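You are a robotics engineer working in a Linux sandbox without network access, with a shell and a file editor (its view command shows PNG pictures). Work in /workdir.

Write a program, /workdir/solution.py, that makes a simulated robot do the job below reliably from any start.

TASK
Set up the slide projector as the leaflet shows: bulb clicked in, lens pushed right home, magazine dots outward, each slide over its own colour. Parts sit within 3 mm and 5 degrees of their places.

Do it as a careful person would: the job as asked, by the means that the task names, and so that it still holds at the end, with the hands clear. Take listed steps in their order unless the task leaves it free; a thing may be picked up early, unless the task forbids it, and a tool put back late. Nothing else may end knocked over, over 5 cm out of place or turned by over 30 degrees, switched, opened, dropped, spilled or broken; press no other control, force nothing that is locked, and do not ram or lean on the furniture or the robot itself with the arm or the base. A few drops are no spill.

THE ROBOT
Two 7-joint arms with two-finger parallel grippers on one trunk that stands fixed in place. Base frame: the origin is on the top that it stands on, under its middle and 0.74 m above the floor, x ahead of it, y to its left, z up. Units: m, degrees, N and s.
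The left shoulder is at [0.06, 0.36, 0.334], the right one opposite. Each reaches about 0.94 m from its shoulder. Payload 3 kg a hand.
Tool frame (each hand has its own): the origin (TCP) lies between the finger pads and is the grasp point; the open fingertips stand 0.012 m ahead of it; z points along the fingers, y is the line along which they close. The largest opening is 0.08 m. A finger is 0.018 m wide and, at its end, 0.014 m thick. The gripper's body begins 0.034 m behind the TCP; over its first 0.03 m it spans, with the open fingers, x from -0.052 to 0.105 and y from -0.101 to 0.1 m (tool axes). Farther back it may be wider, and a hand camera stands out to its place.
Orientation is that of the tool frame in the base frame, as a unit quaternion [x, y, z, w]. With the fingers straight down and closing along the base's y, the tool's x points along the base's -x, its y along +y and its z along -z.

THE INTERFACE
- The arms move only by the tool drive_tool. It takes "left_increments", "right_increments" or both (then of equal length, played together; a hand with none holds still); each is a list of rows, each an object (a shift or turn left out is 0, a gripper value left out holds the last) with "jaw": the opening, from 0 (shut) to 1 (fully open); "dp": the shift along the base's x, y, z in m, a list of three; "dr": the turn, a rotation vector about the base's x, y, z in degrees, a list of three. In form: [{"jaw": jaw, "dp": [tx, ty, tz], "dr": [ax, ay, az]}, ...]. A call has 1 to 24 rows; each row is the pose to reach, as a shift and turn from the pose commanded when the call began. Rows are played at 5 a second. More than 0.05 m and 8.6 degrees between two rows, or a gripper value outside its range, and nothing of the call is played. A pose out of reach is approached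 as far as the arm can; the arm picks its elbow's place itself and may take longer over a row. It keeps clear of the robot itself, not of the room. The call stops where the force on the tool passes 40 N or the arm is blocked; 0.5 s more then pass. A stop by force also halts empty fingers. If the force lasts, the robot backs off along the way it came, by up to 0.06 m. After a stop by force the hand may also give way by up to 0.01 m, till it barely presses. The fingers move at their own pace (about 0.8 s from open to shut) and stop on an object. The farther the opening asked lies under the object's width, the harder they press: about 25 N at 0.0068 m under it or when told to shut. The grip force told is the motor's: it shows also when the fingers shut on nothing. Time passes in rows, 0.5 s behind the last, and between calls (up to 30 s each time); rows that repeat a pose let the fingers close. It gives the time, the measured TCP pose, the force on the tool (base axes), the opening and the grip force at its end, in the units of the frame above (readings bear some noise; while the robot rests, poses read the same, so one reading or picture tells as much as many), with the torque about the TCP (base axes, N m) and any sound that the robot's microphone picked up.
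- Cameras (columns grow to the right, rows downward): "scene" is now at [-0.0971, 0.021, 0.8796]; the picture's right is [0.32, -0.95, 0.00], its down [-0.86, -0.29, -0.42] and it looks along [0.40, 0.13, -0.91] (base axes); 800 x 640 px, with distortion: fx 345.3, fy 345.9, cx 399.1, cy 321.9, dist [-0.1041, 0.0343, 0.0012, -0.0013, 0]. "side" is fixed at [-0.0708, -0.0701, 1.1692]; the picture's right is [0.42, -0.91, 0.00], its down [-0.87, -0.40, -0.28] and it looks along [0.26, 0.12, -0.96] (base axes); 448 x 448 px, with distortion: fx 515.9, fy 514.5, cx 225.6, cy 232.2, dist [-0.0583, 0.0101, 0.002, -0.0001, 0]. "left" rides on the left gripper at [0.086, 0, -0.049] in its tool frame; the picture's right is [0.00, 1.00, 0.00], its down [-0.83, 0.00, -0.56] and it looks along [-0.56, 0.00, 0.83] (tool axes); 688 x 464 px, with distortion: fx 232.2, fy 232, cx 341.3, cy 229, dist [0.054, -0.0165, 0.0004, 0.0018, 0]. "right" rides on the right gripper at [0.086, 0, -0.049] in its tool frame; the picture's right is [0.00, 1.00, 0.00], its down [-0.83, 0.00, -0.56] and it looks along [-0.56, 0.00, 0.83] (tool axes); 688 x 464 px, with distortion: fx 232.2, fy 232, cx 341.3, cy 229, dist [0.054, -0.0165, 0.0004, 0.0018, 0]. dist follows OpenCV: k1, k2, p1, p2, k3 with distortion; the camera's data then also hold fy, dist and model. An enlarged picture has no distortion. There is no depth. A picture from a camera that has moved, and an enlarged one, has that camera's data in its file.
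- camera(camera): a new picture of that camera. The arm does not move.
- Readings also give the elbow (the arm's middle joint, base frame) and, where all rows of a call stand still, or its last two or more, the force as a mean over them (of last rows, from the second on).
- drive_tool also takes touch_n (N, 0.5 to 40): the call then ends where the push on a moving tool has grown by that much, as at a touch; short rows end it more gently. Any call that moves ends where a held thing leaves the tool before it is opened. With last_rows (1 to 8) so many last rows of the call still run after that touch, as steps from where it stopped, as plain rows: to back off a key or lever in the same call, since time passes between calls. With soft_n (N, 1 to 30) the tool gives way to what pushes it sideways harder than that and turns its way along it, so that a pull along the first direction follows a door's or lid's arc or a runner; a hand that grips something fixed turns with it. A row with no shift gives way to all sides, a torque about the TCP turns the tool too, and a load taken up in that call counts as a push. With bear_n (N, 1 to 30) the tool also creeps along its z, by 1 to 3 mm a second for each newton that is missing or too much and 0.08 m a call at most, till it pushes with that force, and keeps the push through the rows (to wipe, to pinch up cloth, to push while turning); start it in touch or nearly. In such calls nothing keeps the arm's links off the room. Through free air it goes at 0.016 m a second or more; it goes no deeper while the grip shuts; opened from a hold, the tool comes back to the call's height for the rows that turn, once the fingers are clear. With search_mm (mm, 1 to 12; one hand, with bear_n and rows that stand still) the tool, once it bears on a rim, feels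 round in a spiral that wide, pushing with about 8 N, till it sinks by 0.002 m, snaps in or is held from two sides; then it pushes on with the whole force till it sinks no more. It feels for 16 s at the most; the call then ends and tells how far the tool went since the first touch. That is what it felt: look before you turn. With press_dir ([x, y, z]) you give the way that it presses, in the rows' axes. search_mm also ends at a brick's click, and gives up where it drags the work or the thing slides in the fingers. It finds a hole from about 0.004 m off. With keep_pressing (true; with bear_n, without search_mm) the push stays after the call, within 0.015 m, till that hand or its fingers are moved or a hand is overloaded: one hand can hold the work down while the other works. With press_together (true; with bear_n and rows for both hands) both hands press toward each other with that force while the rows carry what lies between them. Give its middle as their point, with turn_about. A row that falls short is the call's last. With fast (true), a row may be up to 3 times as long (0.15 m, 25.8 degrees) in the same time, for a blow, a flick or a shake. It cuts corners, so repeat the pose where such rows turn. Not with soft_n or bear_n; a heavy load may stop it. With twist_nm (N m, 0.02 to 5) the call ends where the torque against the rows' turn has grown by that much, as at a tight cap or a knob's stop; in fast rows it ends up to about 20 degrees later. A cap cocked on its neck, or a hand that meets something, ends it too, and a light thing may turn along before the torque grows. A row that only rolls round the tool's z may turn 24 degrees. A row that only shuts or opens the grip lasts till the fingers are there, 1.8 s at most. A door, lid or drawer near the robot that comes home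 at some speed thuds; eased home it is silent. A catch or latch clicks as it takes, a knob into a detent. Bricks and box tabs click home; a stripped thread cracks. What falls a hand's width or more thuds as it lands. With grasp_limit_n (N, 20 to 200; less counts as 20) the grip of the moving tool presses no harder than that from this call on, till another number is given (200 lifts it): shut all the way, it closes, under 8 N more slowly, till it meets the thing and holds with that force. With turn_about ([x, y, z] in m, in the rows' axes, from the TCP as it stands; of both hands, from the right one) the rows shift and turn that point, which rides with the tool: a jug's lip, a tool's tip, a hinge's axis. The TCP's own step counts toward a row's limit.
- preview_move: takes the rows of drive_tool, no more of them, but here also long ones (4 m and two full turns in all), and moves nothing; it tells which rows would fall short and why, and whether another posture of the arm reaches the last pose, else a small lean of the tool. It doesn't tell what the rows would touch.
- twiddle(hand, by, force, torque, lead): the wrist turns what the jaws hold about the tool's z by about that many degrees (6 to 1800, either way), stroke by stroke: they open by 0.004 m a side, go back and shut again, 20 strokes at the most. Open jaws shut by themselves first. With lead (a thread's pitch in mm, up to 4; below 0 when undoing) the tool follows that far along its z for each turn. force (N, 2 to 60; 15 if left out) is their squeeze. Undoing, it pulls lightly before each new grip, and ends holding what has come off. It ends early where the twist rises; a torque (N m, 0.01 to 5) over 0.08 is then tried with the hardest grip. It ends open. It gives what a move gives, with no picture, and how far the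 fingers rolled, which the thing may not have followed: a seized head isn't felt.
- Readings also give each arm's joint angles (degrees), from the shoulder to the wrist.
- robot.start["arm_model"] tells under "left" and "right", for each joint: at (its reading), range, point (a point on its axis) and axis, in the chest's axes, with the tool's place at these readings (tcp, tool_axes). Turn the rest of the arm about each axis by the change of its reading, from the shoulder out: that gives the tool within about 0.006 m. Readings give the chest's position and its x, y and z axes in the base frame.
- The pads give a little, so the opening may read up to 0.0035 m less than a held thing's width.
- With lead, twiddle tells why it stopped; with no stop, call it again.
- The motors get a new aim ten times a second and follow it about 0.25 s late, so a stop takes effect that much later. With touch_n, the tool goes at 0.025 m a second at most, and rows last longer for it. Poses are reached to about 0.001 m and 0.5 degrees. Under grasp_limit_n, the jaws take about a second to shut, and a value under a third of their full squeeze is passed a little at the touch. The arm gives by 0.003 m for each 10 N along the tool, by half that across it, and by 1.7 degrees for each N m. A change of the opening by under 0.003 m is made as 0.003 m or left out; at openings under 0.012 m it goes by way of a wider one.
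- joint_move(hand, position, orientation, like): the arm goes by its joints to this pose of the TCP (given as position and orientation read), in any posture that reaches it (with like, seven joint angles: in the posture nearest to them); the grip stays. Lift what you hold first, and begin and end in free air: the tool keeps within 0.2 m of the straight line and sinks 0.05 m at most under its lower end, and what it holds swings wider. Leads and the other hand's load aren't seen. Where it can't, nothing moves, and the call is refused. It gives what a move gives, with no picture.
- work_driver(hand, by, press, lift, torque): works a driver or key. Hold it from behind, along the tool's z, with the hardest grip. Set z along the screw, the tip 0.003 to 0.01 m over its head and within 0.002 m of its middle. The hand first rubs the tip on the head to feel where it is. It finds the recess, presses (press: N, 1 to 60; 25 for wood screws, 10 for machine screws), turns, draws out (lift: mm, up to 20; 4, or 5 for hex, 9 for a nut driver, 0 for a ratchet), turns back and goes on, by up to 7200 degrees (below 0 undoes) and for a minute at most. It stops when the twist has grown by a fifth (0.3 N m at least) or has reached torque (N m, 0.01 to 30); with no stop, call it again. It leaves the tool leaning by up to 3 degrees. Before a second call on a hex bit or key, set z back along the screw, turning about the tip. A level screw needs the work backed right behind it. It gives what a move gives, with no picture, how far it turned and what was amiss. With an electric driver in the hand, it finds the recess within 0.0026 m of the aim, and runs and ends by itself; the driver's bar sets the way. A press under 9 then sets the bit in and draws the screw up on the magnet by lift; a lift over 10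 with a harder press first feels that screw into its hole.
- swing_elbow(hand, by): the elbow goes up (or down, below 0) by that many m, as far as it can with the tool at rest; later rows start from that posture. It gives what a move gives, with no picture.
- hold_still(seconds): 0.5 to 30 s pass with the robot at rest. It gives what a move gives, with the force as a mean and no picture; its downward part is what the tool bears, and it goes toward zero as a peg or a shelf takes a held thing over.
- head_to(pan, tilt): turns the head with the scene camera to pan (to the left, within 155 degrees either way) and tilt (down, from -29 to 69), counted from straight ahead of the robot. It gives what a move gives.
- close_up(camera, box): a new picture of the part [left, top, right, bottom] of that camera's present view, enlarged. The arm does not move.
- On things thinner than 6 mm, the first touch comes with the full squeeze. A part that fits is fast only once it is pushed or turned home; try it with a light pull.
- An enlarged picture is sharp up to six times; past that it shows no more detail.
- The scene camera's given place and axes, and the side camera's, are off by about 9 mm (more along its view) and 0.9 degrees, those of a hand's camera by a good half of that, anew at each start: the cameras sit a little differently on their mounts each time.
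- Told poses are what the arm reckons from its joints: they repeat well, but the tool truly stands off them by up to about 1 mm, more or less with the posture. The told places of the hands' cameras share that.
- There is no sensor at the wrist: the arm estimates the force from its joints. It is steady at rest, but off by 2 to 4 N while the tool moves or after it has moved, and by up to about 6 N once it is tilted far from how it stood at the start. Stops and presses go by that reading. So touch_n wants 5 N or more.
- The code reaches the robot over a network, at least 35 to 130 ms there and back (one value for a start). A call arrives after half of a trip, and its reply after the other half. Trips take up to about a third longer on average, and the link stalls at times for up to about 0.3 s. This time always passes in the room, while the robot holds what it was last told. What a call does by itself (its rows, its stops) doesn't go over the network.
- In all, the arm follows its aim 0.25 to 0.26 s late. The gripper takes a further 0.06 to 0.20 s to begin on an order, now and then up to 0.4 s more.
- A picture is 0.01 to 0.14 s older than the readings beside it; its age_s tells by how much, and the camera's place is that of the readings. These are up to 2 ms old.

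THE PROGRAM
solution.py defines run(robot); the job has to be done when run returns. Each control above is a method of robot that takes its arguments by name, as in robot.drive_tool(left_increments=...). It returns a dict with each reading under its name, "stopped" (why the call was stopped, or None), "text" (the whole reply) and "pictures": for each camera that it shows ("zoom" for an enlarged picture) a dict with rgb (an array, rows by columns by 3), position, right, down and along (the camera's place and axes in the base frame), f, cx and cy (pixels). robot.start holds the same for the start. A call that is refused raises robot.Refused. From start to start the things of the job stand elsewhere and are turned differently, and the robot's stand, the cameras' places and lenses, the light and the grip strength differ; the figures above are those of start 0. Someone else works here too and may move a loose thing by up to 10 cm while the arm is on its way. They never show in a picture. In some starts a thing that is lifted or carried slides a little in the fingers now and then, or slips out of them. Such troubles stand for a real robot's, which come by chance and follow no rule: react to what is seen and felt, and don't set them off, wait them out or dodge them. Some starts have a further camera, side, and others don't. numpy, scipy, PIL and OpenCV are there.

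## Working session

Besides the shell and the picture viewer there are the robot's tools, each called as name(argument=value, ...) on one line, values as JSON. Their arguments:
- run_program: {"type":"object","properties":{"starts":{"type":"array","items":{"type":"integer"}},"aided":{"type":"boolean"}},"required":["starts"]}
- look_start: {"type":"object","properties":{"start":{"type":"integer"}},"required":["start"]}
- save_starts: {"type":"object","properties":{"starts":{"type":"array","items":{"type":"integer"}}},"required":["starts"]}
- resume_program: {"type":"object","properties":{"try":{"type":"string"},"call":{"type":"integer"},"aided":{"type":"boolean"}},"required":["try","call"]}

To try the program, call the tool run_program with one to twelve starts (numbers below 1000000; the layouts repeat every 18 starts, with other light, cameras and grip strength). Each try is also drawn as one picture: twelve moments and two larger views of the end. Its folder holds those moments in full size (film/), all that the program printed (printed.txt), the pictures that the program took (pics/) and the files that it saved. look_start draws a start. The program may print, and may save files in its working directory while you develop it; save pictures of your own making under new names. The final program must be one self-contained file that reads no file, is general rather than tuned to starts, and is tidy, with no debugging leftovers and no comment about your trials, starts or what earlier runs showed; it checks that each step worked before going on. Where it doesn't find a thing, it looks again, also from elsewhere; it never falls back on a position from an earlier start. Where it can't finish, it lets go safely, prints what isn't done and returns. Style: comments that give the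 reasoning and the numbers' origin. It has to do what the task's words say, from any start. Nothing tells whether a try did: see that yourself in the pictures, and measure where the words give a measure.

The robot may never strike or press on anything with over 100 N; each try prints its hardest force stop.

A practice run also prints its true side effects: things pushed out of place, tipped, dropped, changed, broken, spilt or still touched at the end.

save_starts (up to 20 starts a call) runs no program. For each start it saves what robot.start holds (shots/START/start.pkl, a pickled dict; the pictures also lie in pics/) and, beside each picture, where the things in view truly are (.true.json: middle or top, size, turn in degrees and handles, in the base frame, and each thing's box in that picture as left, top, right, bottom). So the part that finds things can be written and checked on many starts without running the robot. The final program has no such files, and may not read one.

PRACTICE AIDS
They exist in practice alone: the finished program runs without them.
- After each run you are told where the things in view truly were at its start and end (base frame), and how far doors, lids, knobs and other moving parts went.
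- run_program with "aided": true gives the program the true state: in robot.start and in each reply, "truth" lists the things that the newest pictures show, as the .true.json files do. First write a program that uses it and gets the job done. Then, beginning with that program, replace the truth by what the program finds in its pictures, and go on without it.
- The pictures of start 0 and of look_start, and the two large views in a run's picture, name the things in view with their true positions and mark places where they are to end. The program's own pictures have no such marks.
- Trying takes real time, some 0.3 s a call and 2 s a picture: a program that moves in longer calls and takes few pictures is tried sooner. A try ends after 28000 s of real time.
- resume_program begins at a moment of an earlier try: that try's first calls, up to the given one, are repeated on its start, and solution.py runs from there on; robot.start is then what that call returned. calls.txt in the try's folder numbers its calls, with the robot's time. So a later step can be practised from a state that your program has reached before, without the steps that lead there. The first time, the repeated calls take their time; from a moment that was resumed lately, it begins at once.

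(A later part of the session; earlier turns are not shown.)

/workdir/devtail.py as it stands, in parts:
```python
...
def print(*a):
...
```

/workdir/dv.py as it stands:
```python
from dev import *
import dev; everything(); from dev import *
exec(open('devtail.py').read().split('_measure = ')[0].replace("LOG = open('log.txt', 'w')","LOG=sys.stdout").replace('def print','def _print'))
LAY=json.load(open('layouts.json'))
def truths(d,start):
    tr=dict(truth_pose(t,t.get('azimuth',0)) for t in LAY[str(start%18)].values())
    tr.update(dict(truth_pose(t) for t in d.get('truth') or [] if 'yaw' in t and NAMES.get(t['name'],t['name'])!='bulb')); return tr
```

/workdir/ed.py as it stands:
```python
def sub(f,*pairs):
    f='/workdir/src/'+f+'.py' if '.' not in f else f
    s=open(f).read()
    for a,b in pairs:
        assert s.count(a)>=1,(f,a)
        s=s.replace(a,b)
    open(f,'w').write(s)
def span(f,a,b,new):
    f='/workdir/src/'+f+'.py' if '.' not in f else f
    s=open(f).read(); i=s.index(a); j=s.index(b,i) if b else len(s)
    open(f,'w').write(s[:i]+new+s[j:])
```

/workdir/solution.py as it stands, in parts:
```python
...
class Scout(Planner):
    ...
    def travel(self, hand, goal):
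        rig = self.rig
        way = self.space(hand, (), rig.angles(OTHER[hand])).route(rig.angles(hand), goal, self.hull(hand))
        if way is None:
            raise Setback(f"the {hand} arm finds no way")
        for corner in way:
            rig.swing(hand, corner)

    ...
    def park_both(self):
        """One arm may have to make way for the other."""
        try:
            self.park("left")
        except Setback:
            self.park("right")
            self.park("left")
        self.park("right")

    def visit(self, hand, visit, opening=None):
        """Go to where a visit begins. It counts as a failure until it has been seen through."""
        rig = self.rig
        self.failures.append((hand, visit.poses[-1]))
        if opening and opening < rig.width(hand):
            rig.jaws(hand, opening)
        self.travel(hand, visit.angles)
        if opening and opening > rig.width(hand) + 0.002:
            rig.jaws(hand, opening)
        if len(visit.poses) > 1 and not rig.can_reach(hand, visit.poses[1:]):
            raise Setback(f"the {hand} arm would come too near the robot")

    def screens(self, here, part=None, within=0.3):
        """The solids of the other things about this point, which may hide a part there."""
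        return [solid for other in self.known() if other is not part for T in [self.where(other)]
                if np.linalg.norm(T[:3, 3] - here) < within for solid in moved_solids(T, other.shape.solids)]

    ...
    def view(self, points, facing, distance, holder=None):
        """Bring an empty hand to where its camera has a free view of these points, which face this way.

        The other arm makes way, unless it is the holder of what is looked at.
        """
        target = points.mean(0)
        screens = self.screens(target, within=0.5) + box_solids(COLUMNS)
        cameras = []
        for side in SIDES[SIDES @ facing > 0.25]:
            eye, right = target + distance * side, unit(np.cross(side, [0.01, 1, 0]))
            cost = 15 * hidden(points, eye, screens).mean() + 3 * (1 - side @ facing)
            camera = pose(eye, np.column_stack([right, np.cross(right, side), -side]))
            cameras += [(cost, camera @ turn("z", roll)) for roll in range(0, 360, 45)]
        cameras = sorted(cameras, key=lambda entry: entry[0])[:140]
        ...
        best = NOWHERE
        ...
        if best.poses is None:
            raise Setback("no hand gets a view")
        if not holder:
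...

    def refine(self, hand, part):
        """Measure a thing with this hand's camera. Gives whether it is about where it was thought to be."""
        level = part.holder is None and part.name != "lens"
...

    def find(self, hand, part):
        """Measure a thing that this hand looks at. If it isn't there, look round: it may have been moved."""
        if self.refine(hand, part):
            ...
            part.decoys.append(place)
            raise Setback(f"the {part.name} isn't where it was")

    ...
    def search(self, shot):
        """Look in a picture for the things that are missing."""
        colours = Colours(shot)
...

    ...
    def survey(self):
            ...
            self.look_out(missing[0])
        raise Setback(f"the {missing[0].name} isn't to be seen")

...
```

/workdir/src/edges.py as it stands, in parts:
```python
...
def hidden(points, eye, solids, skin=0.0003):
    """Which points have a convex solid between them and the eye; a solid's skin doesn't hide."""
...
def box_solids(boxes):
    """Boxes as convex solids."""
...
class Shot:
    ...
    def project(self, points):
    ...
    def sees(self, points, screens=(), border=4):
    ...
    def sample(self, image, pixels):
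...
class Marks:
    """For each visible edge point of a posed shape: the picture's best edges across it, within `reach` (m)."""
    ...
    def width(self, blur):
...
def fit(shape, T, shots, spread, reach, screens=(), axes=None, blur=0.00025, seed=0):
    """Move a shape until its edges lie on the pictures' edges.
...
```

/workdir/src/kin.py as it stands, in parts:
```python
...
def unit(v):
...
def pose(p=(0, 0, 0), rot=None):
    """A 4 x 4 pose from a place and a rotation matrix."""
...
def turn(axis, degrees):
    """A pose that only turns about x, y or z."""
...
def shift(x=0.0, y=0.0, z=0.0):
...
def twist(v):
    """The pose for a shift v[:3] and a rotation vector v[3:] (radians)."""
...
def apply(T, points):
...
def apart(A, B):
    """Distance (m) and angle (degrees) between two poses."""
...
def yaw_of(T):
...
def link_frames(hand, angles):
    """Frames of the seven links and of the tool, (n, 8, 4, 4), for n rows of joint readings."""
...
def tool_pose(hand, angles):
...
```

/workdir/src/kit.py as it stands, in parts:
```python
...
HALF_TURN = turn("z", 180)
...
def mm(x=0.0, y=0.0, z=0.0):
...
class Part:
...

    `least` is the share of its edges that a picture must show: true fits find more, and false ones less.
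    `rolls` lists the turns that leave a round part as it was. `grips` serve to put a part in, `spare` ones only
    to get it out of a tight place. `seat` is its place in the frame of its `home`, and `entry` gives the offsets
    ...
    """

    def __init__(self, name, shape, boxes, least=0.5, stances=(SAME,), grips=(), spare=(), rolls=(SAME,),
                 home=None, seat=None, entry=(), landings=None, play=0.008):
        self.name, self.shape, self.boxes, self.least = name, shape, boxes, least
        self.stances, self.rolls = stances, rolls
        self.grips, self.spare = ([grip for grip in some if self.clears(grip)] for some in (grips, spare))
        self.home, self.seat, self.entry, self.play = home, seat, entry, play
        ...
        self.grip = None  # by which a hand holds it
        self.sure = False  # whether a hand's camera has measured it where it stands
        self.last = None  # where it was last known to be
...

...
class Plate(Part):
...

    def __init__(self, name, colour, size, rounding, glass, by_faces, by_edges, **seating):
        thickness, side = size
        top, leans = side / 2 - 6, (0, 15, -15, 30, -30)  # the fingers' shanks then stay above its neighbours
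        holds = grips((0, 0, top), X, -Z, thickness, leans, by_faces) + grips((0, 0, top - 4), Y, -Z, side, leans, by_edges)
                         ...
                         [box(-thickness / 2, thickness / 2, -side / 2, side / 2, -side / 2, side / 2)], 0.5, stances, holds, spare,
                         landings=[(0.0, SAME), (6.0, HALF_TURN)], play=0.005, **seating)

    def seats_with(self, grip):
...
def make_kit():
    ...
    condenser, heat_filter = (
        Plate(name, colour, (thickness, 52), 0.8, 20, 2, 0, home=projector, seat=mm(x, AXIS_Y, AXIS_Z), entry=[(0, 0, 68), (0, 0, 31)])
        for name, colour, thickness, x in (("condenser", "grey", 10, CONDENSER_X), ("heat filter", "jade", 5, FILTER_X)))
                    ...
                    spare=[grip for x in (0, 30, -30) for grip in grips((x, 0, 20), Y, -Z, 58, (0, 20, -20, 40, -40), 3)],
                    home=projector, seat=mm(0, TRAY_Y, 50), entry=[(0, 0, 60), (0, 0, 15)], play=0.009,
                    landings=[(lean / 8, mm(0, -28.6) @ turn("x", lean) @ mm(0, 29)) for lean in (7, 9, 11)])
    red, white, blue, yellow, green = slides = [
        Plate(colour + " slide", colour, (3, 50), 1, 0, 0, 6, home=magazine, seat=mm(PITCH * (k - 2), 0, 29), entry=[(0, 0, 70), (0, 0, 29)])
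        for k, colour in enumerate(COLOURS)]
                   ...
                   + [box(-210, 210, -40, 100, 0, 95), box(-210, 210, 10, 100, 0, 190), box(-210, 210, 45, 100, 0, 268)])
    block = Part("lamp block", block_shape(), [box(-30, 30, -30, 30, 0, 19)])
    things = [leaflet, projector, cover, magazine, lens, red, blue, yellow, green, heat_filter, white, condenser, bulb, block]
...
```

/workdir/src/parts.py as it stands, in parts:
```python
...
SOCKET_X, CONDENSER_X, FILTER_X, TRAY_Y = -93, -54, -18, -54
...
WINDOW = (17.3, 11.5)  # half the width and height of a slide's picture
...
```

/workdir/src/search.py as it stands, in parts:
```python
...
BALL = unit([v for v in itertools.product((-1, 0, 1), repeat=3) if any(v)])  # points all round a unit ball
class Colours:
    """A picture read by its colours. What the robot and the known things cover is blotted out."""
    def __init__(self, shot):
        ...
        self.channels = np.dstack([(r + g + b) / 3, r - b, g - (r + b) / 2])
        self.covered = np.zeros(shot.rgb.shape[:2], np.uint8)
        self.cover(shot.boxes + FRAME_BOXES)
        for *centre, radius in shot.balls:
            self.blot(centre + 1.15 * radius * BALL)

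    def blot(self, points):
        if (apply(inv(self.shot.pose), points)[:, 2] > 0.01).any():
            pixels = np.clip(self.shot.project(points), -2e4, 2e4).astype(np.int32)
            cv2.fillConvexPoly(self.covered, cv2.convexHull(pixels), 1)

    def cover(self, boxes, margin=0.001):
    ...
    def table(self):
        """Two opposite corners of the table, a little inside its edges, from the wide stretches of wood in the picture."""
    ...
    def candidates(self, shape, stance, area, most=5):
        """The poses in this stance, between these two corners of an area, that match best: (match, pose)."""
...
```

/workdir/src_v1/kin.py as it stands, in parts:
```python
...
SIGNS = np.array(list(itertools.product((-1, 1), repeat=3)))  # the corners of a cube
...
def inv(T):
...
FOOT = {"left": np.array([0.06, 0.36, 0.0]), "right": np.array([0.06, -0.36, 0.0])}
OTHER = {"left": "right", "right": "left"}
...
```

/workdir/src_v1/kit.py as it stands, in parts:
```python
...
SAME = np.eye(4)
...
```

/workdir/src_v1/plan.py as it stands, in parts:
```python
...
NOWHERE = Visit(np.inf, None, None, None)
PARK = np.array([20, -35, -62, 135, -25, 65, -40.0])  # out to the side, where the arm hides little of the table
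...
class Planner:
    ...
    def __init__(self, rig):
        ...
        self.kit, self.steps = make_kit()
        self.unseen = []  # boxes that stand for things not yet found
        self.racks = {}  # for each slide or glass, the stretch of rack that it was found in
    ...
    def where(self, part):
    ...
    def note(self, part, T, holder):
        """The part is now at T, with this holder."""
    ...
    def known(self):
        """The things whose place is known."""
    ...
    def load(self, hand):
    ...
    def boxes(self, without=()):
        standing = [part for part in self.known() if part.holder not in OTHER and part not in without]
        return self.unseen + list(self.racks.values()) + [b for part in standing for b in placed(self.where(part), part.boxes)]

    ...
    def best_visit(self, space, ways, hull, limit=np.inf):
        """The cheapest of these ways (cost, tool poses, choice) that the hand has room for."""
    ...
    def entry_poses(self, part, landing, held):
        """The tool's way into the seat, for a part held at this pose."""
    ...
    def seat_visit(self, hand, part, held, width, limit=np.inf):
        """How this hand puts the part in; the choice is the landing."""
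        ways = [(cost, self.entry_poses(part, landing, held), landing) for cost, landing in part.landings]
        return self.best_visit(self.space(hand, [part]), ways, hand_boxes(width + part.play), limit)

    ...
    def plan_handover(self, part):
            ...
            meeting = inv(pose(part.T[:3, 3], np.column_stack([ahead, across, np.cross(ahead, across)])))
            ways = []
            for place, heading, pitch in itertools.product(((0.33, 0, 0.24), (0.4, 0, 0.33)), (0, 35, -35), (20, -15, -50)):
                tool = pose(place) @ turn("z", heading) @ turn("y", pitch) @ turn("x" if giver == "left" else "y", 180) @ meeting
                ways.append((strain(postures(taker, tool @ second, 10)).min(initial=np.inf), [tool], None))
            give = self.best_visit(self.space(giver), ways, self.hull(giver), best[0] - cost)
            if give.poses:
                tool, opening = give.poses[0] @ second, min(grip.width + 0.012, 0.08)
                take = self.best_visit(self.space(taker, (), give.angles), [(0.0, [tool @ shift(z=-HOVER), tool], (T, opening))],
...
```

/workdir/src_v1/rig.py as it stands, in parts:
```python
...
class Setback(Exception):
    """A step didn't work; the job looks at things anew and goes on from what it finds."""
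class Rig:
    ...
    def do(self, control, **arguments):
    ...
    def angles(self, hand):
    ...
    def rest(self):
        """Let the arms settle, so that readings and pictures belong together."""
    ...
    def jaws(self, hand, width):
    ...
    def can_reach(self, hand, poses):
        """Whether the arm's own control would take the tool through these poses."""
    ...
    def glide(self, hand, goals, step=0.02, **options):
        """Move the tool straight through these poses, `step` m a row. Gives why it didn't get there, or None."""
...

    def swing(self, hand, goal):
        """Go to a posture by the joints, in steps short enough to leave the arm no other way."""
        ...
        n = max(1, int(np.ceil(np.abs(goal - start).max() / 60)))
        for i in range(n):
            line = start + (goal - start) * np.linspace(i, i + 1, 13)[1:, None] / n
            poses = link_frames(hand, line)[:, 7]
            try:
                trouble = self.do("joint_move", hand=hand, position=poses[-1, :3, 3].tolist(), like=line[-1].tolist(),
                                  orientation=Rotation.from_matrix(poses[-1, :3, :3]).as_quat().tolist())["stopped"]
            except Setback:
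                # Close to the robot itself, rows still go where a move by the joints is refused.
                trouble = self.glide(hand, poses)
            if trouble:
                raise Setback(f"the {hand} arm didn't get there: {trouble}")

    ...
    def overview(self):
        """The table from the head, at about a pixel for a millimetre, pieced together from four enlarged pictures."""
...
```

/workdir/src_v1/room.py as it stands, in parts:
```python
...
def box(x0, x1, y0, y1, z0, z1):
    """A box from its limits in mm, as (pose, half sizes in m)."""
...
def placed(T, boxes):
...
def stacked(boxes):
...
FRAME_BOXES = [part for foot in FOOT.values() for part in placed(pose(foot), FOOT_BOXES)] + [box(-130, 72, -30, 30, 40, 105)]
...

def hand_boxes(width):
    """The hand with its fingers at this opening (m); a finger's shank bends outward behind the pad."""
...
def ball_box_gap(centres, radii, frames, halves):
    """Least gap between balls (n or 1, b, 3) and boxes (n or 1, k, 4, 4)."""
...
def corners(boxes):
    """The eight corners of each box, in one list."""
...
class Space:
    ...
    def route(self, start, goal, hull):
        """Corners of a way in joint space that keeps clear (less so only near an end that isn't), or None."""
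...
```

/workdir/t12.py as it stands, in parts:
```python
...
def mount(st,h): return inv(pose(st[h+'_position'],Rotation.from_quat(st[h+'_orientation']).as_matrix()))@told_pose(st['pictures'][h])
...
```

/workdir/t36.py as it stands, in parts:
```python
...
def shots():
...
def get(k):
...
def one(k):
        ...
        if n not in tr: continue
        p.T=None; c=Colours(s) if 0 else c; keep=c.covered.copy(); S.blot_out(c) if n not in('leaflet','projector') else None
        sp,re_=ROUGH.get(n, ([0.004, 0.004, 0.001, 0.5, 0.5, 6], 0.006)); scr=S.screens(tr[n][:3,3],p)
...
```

```bash
cd /workdir && cat > src/scout.py <<'E'


# ---------------------------------------------------------------- getting about, and keeping track of the things
Sighting = namedtuple("Sighting", "T found share")  # a fitted pose, the share of its edges found, the share in view
CELL = 0.02
GRID = np.stack(np.meshgrid(np.arange(-0.1, 0.9, CELL), np.arange(-0.8, 0.81, CELL), 0.0, indexing="ij"), -1)[:, :, 0]
SIDES = np.array([Z] + [apply(turn("z", heading) @ turn("y", tilt), Z) for tilt in (25, 45, 62) for heading in range(0, 360, 36)])
COLUMNS = [part for foot in FOOT.values() for part in placed(pose(foot), [box(-60, 60, -60, 60, 0, 400)])]
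# How far off a pose found by colours may be, and how far to seek edges: big things are placed less well by
# them, the lens may lie on its cradle or half off it, and what has fallen may lean on anything.
ROUGH = {"leaflet": ([0.015, 0.015, 0.001, 0.1, 0.1, 3], 0.03), "projector": ([0.006, 0.006, 0.001, 0.2, 0.2, 3], 0.014),
         "lens": ([0.006, 0.006, 0.004, 5, 5, 6], 0.01), "level": ([0.004, 0.004, 0.001, 0.5, 0.5, 6], 0.006),
         "fallen": ([0.005, 0.005, 0.01, 10, 10, 8], 0.01)}
DECKS = (0.05, 0.078, 0.128)  # what falls on the projector may land on its base, the magazine or the cover


def moved_solids(T, solids):
    return [np.column_stack([n, planes[:, 3] - n @ T[:3, 3]]) for planes in solids for n in [planes[:, :3] @ T[:3, :3].T]]


def shows(part, sighting, rough=False):
    """Whether a fit is a true one. Chance does more with few edges; far off, fewer of the true ones are found."""
    least = max(part.least - 0.1, 0.33) if rough else part.least
    return sighting.share > 0.15 and sighting.found > least + 0.15 * (1 - sighting.share)


class Scout(Planner):
    def __init__(self, rig):
        super().__init__(rig)
        self.area = self.table = None  # two corners of the table, and which points of the grid lie on it
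        self.doubt = np.ones(GRID.shape[:2])  # how likely each point is to hide something

    def travel(self, hand, goal):
        rig = self.rig
        way = self.space(hand, (), rig.angles(OTHER[hand])).route(rig.angles(hand), goal, self.hull(hand))
        if way is None:
            raise Setback(f"the {hand} arm finds no way")
        for corner in way:
            rig.swing(hand, corner)

    def park(self, hand):
        if np.abs(self.rig.angles(hand) - PARK).max() > 15:
            self.travel(hand, PARK)

    def park_both(self):
        """One arm may have to make way for the other."""
        try:
            self.park("left")
        except Setback:
            self.park("right")
            self.park("left")
        self.park("right")

    def visit(self, hand, visit, opening=None):
        """Go to where a visit begins. It counts as a failure until it has been seen through."""
        rig = self.rig
        self.failures.append((hand, visit.poses[-1]))
        if opening and opening < rig.width(hand):
            rig.jaws(hand, opening)
        self.travel(hand, visit.angles)
        if opening and opening > rig.width(hand) + 0.002:
            rig.jaws(hand, opening)
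        if len(visit.poses) > 1 and not rig.can_reach(hand, visit.poses[1:]):
            raise Setback(f"the {hand} arm would come too near the robot")

    def screens(self, here, part=None, within=0.3):
        """The solids of the other things about this point, which may hide a part there."""
        solids = [solid for other in self.known() if other is not part for T in [self.where(other)]
                  if np.linalg.norm(T[:3, 3] - here) < within for solid in moved_solids(T, other.shape.solids)]
        return solids + box_solids([self.racks[part]] if part in self.racks and part.level and part.holder is None else [])

    def measure(self, shot, part, spread, reach, axes=None, blur=0.00025, seeds=range(6)):
        """Fit a part to a picture. The search goes by chance and may end on the wrong edges, so the best try counts."""
        T = self.where(part)
        screens = self.screens(T[:3, 3], part)
        return max((Sighting(*fit(part.shape, T, [shot], spread, reach, screens, axes, blur, seed)) for seed in seeds),
                   key=lambda sighting: sighting.found)

    def climb(self, shot, part, starts, spread, reach, blur, worth, rounds, axes=None):
        """The fit of most worth from several starts; the better ones are tried again and again from near by."""
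        rng, before = np.random.default_rng(0), part.T

        def fitted(T):
            self.note(part, T, part.holder)
            sighting = self.measure(shot, part, spread, reach, axes, blur, rng.integers(1000, size=1))
            return worth(sighting), sighting

        def jolted(T):
            about = pose(T[:3, 3]) if axes is None else axes
            return about @ twist(rng.normal(size=6) * np.append(spread[:3], np.radians(spread[3:]))) @ inv(about) @ T

        chains = [fitted(T) for T in starts]
        for _ in range(rounds):
            chains.sort(key=lambda chain: -chain[0])
            chains = [max(chain, fitted(jolted(chain[1].T)), key=lambda chain: chain[0])
                      for chain in chains[:len(chains) // 2 + 2] if chain[0] >= 0.25 * chains[0][0]]
        part.T = before
        return max(chains, key=lambda chain: chain[0], default=(0.0, Sighting(None, 0.0, 0.0)))

    def picture(self, camera, part, margin=0.0):
        self.rig.rest()
        return self.rig.shot(camera, corners([(T, half + margin) for T, half in placed(self.where(part), part.boxes)]))

    def view(self, points, facing, distance, part=None):
        """Bring an empty hand to where its camera has a free view of these points, which face this way.

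        The other arm makes way, unless it holds the part that is looked at.
        """
        target = points.mean(0)
        holder = part.holder if part and part.holder in OTHER else None
        screens = self.screens(target, part, 0.5) + box_solids(COLUMNS)
        cameras = []
        for side in SIDES[SIDES @ facing > 0.25]:
            eye, right = target + distance * side, unit(np.cross(side, [0.01, 1, 0]))
            cost = 15 * hidden(points, eye, screens).mean() + 3 * (1 - side @ facing)
            camera = pose(eye, np.column_stack([right, np.cross(right, side), -side]))
            cameras += [(cost, camera @ turn("z", roll)) for roll in range(0, 360, 45)]
        cameras = sorted(cameras, key=lambda entry: entry[0])[:140]
        hull = [(T, half + 0.015) for T, half in hand_boxes(0.08)]
        best = NOWHERE
        for hand in OTHER:
            if not self.load(hand):
                ways = [(cost, [camera @ inv(self.rig.mount[hand])], hand) for cost, camera in cameras]
                space = self.space(hand, (), self.rig.angles(holder) if holder else PARK)
                best = min(best, self.best_visit(space, ways, hull, best.cost), key=lambda visit: visit.cost)
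        if best.poses is None:
            raise Setback("no hand gets a view")
        if not holder:
            self.park(OTHER[best.choice])
        self.visit(best.choice, best, 0.08)
        self.failures.pop()
        return best.choice

    def refine(self, hand, part):
        """Measure a thing with this hand's camera. Gives whether it is about where it was thought to be."""
        spread = ([0.006, 0.006, 0.0007, 0.3, 0.3, 4] if part.level else
                  [0.002, 0.002, 0.002, 2, 2, 2] if part.sure else [0.005, 0.005, 0.006, 5, 5, 5])
        sighting = self.measure(self.picture(hand, part, 0.012), part, spread, 0.012)
        if shows(part, sighting):
            self.note(part, sighting.T, part.holder)
            part.sure = True
        return shows(part, sighting)

    def find(self, hand, part):
        """Measure a thing that this hand looks at. If it isn't there, look round: it may have been moved."""
        if self.refine(hand, part):
            return
        self.lose(part)
        place = part.last[:3, 3]
        colours = Colours(self.rig.shot(hand, place + SIGNS * [0.15, 0.15, 0]))
        if not (self.recognise(part, colours, (place[:2] - 0.13, place[:2] + 0.13)) and self.refine(hand, part)):
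            part.decoys.append(place)
            raise Setback(f"the {part.name} isn't where it was")

    def inspect(self, part):
        """Measure a thing with a hand that is free: from above, and a plate toward its face."""
        T = self.where(part)
        points = corners(placed(T, part.boxes))
        face = T[:3, 0] * (1 if T[2, 0] > 0 else -1) * isinstance(part, Plate)
        hand = self.view(points[points[:, 2] >= np.median(points[:, 2])] + 0.002 * Z, unit(Z + face),
                         0.17 + np.ptp(points, axis=0).max() / 2, part)
        self.find(hand, part)
        if part.name.endswith("slide"):
            self.find_top(self.picture(hand, part), part)

    def find_top(self, shot, slide):
        """A slide's picture has a sun in its upper half; a fallen slide is to stand the same way up as the others."""
        y, z = np.meshgrid(*(np.arange(1 - half, half - 0.5, 0.5) for half in WINDOW))
        T = self.where(slide)
        x = np.full_like(y, 1.5 * np.sign((shot.eye - T[:3, 3]) @ T[:3, 0]))
        points = apply(T, np.dstack([x, y, z]) / 1000)
        if shot.sees(points.reshape(-1, 3), self.screens(T[:3, 3], slide)).mean() > 0.95:
            light = shot.sample(shot.channels[..., 0], shot.project(points))
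            spot = ndimage.gaussian_filter(light - ndimage.grey_opening(light, 15), 2)
            if z.flat[np.argmax(spot)] < 0:
                slide.T = slide.T @ turn("x", 180)

    def guesses(self, part, colours, area, fallen):
        """Poses to begin fitting from: where the colours suit, and for a plate the slots beside its mates."""
        places = [(stance, area) for stance in (part.stances + part.leans if fallen else part.stances[:1])]
        projector = self.kit["projector"]
        if fallen and projector.T is not None:
            deck = corners(placed(projector.T, projector.boxes))[:, :2]
            places += [(shift(z=level) @ stance, (np.maximum(deck.min(0), area[0]), np.minimum(deck.max(0), area[1])))
                       for stance, _ in places for level in DECKS]
        found = [guess for stance, within in places for guess in colours.candidates(part.shape, stance, within)]
        for mate in self.mates(part) if not fallen else ():
            beside = np.array([mate @ mm(k * part.pitch) for k in (-1, 1)])
            found += zip(colours.match(part.shape, beside), beside)
        found = [T for match, T in sorted(found, key=lambda guess: -guess[0]) if match > 0.2
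                 and all(np.linalg.norm(T[:3, 3] - place) > 0.015 for place in part.decoys)][:16 if fallen else 6]
        # The colours don't tell which way a fallen slide's window lies.
        return found + [T @ turn("x", 90) for T in found if fallen and part.name.endswith("slide")]

    def mates(self, part):
        """Slides, and glasses, stand face to face in their racks: the poses of those that share this one's rack."""
        return [other.T for other in self.known() if isinstance(part, Plate) and isinstance(other, Plate)
                and other.holder is None and other.level and other.home is part.home]

    def recognise(self, part, colours, area):
        """Whether a missing thing shows in a picture; it gets the pose in which it shows best."""
        mates = self.mates(part)

        def worth(sighting):
            in_row = any((np.abs(apply(inv(T), sighting.T[:3, 3])) < [0.16, 0.012, 0.01]).all() for T in mates)
            match = colours.match(part.shape, sighting.T[None])[0]
            return (match > 0.2) * (match * sighting.found) ** 2 * min(sighting.share, 0.75) * (3 if in_row else 1)

        self.blot_out(colours, self.known())
        part.level = False
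        value, best = self.climb(colours.shot, part, self.guesses(part, colours, area, False),
                                 *ROUGH.get(part.name, ROUGH["level"]), 0.0006, worth, 5)
        level, good = True, value > 0 and shows(part, best, rough=True) and best.share > (0.6 if part.home else 0.15)
        if part.home and part.last is not None:
            # It may have fallen, and then on top of another thing too. So many poses need a closer fit.
            self.blot_out(colours, [other for other in self.known() if isinstance(other, Plate) or other.name == "leaflet"])
            mates = []
            more, other = self.climb(colours.shot, part, self.guesses(part, colours, area, True), *ROUGH["fallen"], 0.0005, worth, 12)
            if more > 1.3 * good * worth(best) * 1.0 if good else more > 0:
                if shows(part, other) and other.share > 0.4:
                    level, good, best = False, True, other
        if good:
            self.settle(part, best.T, level)
        return good

    def blot_out(self, colours, parts):
        colours.uncover()
        for part in parts:
            colours.cover(placed(self.where(part), part.boxes), 0.008 if part.name == "leaflet" else 0.002)

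    def search(self, shot):
        """Look in a picture for the things that are missing."""
        colours = Colours(shot)
        if self.table is None:
            self.area = colours.table()
            self.table = ((GRID[..., :2] > self.area[0]) & (GRID[..., :2] < self.area[1])).all(-1)
            self.walls = room_boxes(*self.area)
        for part in self.kit.values():
            if part.T is None:
                self.recognise(part, colours, self.area)
        # Where bare wood shows from near enough, nothing is likely to lie.
        self.blot_out(colours, self.known())
        points = GRID.reshape(-1, 3)
        clear = shot.sees(points) & (np.linalg.norm(points - shot.eye, axis=1) < shot.f / 600)
        plain = shot.sample(cv2.blur(np.float32(colours.plain()), (21, 21)), shot.project(GRID)) * clear.reshape(self.table.shape)
        self.doubt *= np.where(plain > 0.7, 0.1, 1)
        return plain > 0.99

    def settle(self, part, T, level):
        """Note where a thing was found. Of the poses that look alike, keep that nearest to how it stood before."""
        part.level = level and part.name != "lens"
        if isinstance(part, Plate) and level:
            self.racks[part] = placed(shift(z=-T[2, 3]) @ T, [box(-23, 23, -30, 30, 0, 20)])[0]
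        before = turn("z", -90) if part.last is None else part.last
        part.T = min((T @ same for same in part.alike), key=lambda T: apart(T, before)[1])

    def lose(self, part):
        part.last, part.holder, part.T, part.sure = self.where(part), None, None, False

    def confirm(self, shot, part):
        """See from the head whether a thing is still there. What a hand has measured is truer, so that is kept."""
        spread, reach = ROUGH["leaflet" if part.name == "leaflet" else "level"]
        sighting = self.measure(shot, part, spread, reach, blur=0.0006, seeds=range(3))
        distance, angle = apart(sighting.T, self.where(part))
        if sighting.share < (0.15 if part.name == "projector" else 0.4) or (
                shows(part, sighting, rough=True) and distance < reach + 0.002 and angle < 8):
            return
        if part.holder is None:
            self.lose(part)
        else:
            part.sure = False

    def survey(self):
        """See where all the things are: from the head, and then with the hands where it can't see."""
        self.park_both()
        shot = self.rig.overview()
        for part in self.kit.values():
            if part in self.known() and part.holder not in OTHER:
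                self.confirm(shot, part)
        self.doubt[:] = 1
        self.unseen = []
        plain = self.search(shot)
        roomy = ndimage.distance_transform_edt(plain & self.table) * CELL >= 0.06
        self.bare = GRID[roomy & ndimage.binary_erosion(self.table, iterations=5)][:, :2]
        for count in range(12):
            # The lamp block is only in the way, and may stay unfound.
            missing = [part for part in self.kit.values() if part.T is None and (count < 2 or part.name != "lamp block")]
            if not missing:
                return
            self.look_out(missing[0])
        for part in missing:
            part.decoys = []
        if any(part.T is None for part in missing):
            raise Setback(f"the {missing[0].name} isn't to be seen")

    def look_out(self, part):
        """Take a hand's camera to where this thing most likely is.

        That is where no bare wood was seen, and near where it was, near its mates, or else near the projector.
        """
        def near(T, width):
            return np.exp(-(np.linalg.norm(GRID[..., :2] - T[:2, 3], axis=-1) / width) ** 2)

        frames, halves = stacked(self.boxes() + FRAME_BOXES + COLUMNS)
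        taken = ball_box_gap((GRID + [0, 0, 0.014]).reshape(-1, 1, 3), np.zeros(1), frames[None], halves) < 0.005
        projector = self.kit["projector"].T
        likely = 0.02 * near(shift(0.25) if projector is None else projector, 0.4) + sum(near(T, 0.06) for T in self.mates(part))
        if part.last is not None:
            likely = likely / 3 + near(part.last, 0.13)
        weight = self.doubt * self.table * likely * np.where(taken.reshape(likely.shape), 0.3 * (part.last is not None), 1)
        centre = GRID[np.unravel_index(np.argmax(ndimage.gaussian_filter(weight, 2.5)), weight.shape)]
        about = np.linalg.norm(GRID - centre, axis=-1) < 0.11
        points = GRID[about & (weight >= 0.3 * weight[about].max())] + [0, 0, 0.03]
        self.doubt[about] *= 0.3
        # Keep above whatever hasn't been found.
        tallest = max(corners(other.boxes)[:, 2].max() + 0.03 for other in self.kit.values() if other.T is None)
        self.unseen = [box(0, 900, -800, 800, 0, tallest * 1000)]
        try:
            hand = self.view(points, Z, 0.2 + tallest)
            shot = self.rig.shot(hand, points.mean(0) + SIGNS * [0.13, 0.13, 0])
        except Setback:
            return
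        finally:
            self.unseen = []
        self.search(shot)
E
python3 - <<'E'
from ed import *
sub('scout',('''            if more > 1.3 * good * worth(best) * 1.0 if good else more > 0:
                if shows(part, other) and other.share > 0.4:
                    level, good, best = False, True, other
''','''            if more > (1.3 * worth(best) if good else 0) and shows(part, other) and other.share > 0.4:
                level, good, best = False, True, other
'''))
sub('search',('''        self.covered = np.zeros(shot.rgb.shape[:2], np.uint8)
        self.cover(shot.boxes + FRAME_BOXES)
        for *centre, radius in shot.balls:
            self.blot(centre + 1.15 * radius * BALL)
''','''        self.covered = np.zeros(shot.rgb.shape[:2], np.uint8)
        self.uncover()

    def uncover(self):
        """Leave only the robot blotted out."""
        self.covered[:] = 0
        self.cover(self.shot.boxes + FRAME_BOXES)
        for *centre, radius in self.shot.balls:
            self.blot(centre + 1.15 * radius * BALL)
'''))
sub('room',('''def hand_boxes(width):''','''def room_boxes(near, far):
    """The room about a table with these corners: the wall 55 mm behind it, and the neighbours' tables and things."""
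    return [box(far[0] * 1000 + 45, 2000, -2000, 2000, -500, 2000), box(-1000, 1000, far[1] * 1000 + 250, 2000, -500, 220),
            box(-1000, 1000, near[1] * 1000 - 250, -2000, -500, 220)]


def hand_boxes(width):'''))
sub('plan',('''        self.unseen = []  # boxes''','''        self.walls = room_boxes((0, -0.6), (0.645, 0.6))  # about a small table, until the true one has been seen
        self.unseen = []  # boxes'''),('return self.unseen + list(self.racks.values()) + [b for part in standing for b in placed(self.where(part), part.boxes)]',
 'return (self.walls + self.unseen + list(self.racks.values())\n                + [b for part in standing for b in placed(self.where(part), part.boxes)])'),
('''        ways = [(cost, self.entry_poses(part, landing, held), landing) for cost, landing in part.landings]
''','''        ways = []
        for cost, landing in part.landings:
            poses = self.entry_poses(part, landing, held)
            # A camera that ends up lower than the seat can't look into it.
            below = (self.where(part.home) @ part.seat)[2, 3] > (poses[-1] @ self.rig.mount[hand])[2, 3]
            ways.append((cost + 2.5 * below, poses, landing))
'''))
sub('kit',('''    `rolls` lists the turns that leave a round part as it was.''','''    `rolls` lists the turns that leave a round part as it was, `alike` those that the edges don't tell.'''),
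('''rolls=(SAME,),
                 home=None''','''rolls=(SAME,),
                 alike=(SAME,), home=None'''),
('''        self.stances, self.rolls = stances, rolls
''','''        self.stances, self.rolls, self.alike = list(stances), rolls, alike
        self.leans = []  # further stances, for a fallen part
'''),
('''        self.sure = False  #''','''        self.level = True  # whether it is known to stand in its usual stance
        self.sure = False  #'''),
('''    def __init__(self, name, colour, size, rounding, glass, by_faces, by_edges, **seating):
        thickness, side = size
''','''    def __init__(self, name, colour, size, rounding, glass, by_faces, by_edges, **seating):
        thickness, side, self.pitch = size  # the pitch is that of the slots in its rack
'''),
('''                         landings=[(0.0, SAME), (6.0, HALF_TURN)], play=0.005, **seating)
''','''                         alike=[flip @ turn("x", angle) for flip in (SAME, HALF_TURN) for angle in range(0, 360, 90 if glass else 180)],
                         landings=[(0.0, SAME), (6.0, HALF_TURN)], play=0.005, **seating)
        self.leans = [mm(z=side / 2 * np.cos(np.radians(lean)) + 4) @ turn("y", lean) for lean in (30, 60)]
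'''),
('(thickness, 52), 0.8','(thickness, 52, 44), 0.8'),('colour, (3, 50), 1,','colour, (3, 50, 36), 1,'),
('home=projector, seat=mm(0, TRAY_Y, 50)','alike=(SAME, HALF_TURN), home=projector, seat=mm(0, TRAY_Y, 50)'),
)
sub('rig',('''        for i in range(n):
            line = start + (goal - start) * np.linspace(i, i + 1, 13)[1:, None] / n
            poses = link_frames(hand, line)[:, 7]
            try:
                trouble = self.do("joint_move", hand=hand, position=poses[-1, :3, 3].tolist(), like=line[-1].tolist(),
                                  orientation=Rotation.from_matrix(poses[-1, :3, :3]).as_quat().tolist())["stopped"]
            except Setback:
                # Close to the robot itself, rows still go where a move by the joints is refused.
                trouble = self.glide(hand, poses)
            if trouble:
''','''        for i in range(n):
            line = start + (goal - start) * np.linspace(i, i + 1, 13)[:, None] / n
            try:
                trouble = self.bend(hand, line[-1])
            except Setback:
                # Close to the robot itself, rows still go where a move by the joints is refused.
                trouble = self.glide(hand, link_frames(hand, line[1:])[:, 7])
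            if trouble and ("force" in trouble or "blocked" in trouble):
                self.bend(hand, line[0])  # it mustn't stay leaning on what it met
            if trouble:
'''),('''    def swing(self, hand, goal):''','''    def bend(self, hand, angles):
        T = tool_pose(hand, angles)
        return self.do("joint_move", hand=hand, position=T[:3, 3].tolist(), like=angles.tolist(),
                       orientation=Rotation.from_matrix(T[:3, :3]).as_quat().tolist())["stopped"]

    def swing(self, hand, goal):'''))
E
cat > t38.py <<'E'
from t36 import *
def one(k):
    s,tr=get(k); S=Scout(None); t0=time.time(); S.search(s); out=[]
    for n,p in S.kit.items():
        if n not in tr: continue
        if p.T is None:
            sh=Marks(p.shape,tr[n],s,0.001,S.screens(tr[n][:3,3],p)).share
            if sh>0.5: out.append('%s MISSING(%.2f)'%(n,sh))
            continue
        d=np.linalg.norm(p.T[:3,3]-tr[n][:3,3])*1000
        a=np.degrees(np.arccos(min(1,p.T[:3,2]@tr[n][:3,2]))) if n in('bulb','lens') else abs((yaw_of(p.T)-yaw_of(tr[n])+180)%360-180)
        if n in('cover','magazine','lamp block'): a=abs((a+45)%90-45)
        if d>8 or a>5: out.append('%s d%.0f a%.0f'%(n,d,a))
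    return '%s %.0fs %s'%(k[1],time.time()-t0,out)
if __name__=='__main__':
    with Pool(2) as P: print('\n'.join(P.map(one,shots(),1)))
E
time OMP_NUM_THREADS=1 python3 t38.py
```

```text
36 18s ['lens d6 a10']
37 17s []
38 14s ['lens d5 a6', 'heat filter MISSING(0.58)']
39 16s ['lens d10 a10']
40 14s []
41 13s ['leaflet d12 a1', 'magazine d13 a1', 'lens d10 a1']
42 14s ['bulb d1 a7']
43 12s ['bulb MISSING(0.51)']
44 13s []
45 12s []
46 15s ['condenser MISSING(0.53)']
47 14s ['condenser d3 a6']
48 14s []
49 16s []
50 13s []
51 14s []
52 16s ['lens d1 a6']
53 15s ['lens d2 a6']
runs/024_start10/o000.pkl 16s []
runs/024_start11/o000.pkl 14s ['condenser d2 a6']
runs/024_start2/o000.pkl 14s ['lens d3 a7']
runs/024_start4/o000.pkl 15s []
runs/024_start6/o000.pkl 16s []
runs/024_start7/o000.pkl 16s ['bulb MISSING(0.52)']
runs/024_start8/o000.pkl 14s ['lens d10 a3']
runs/024_start9/o000.pkl 14s ['lens d9 a3']
real	3m15.304s
user	6m15.122s
sys	0m6.865s
```

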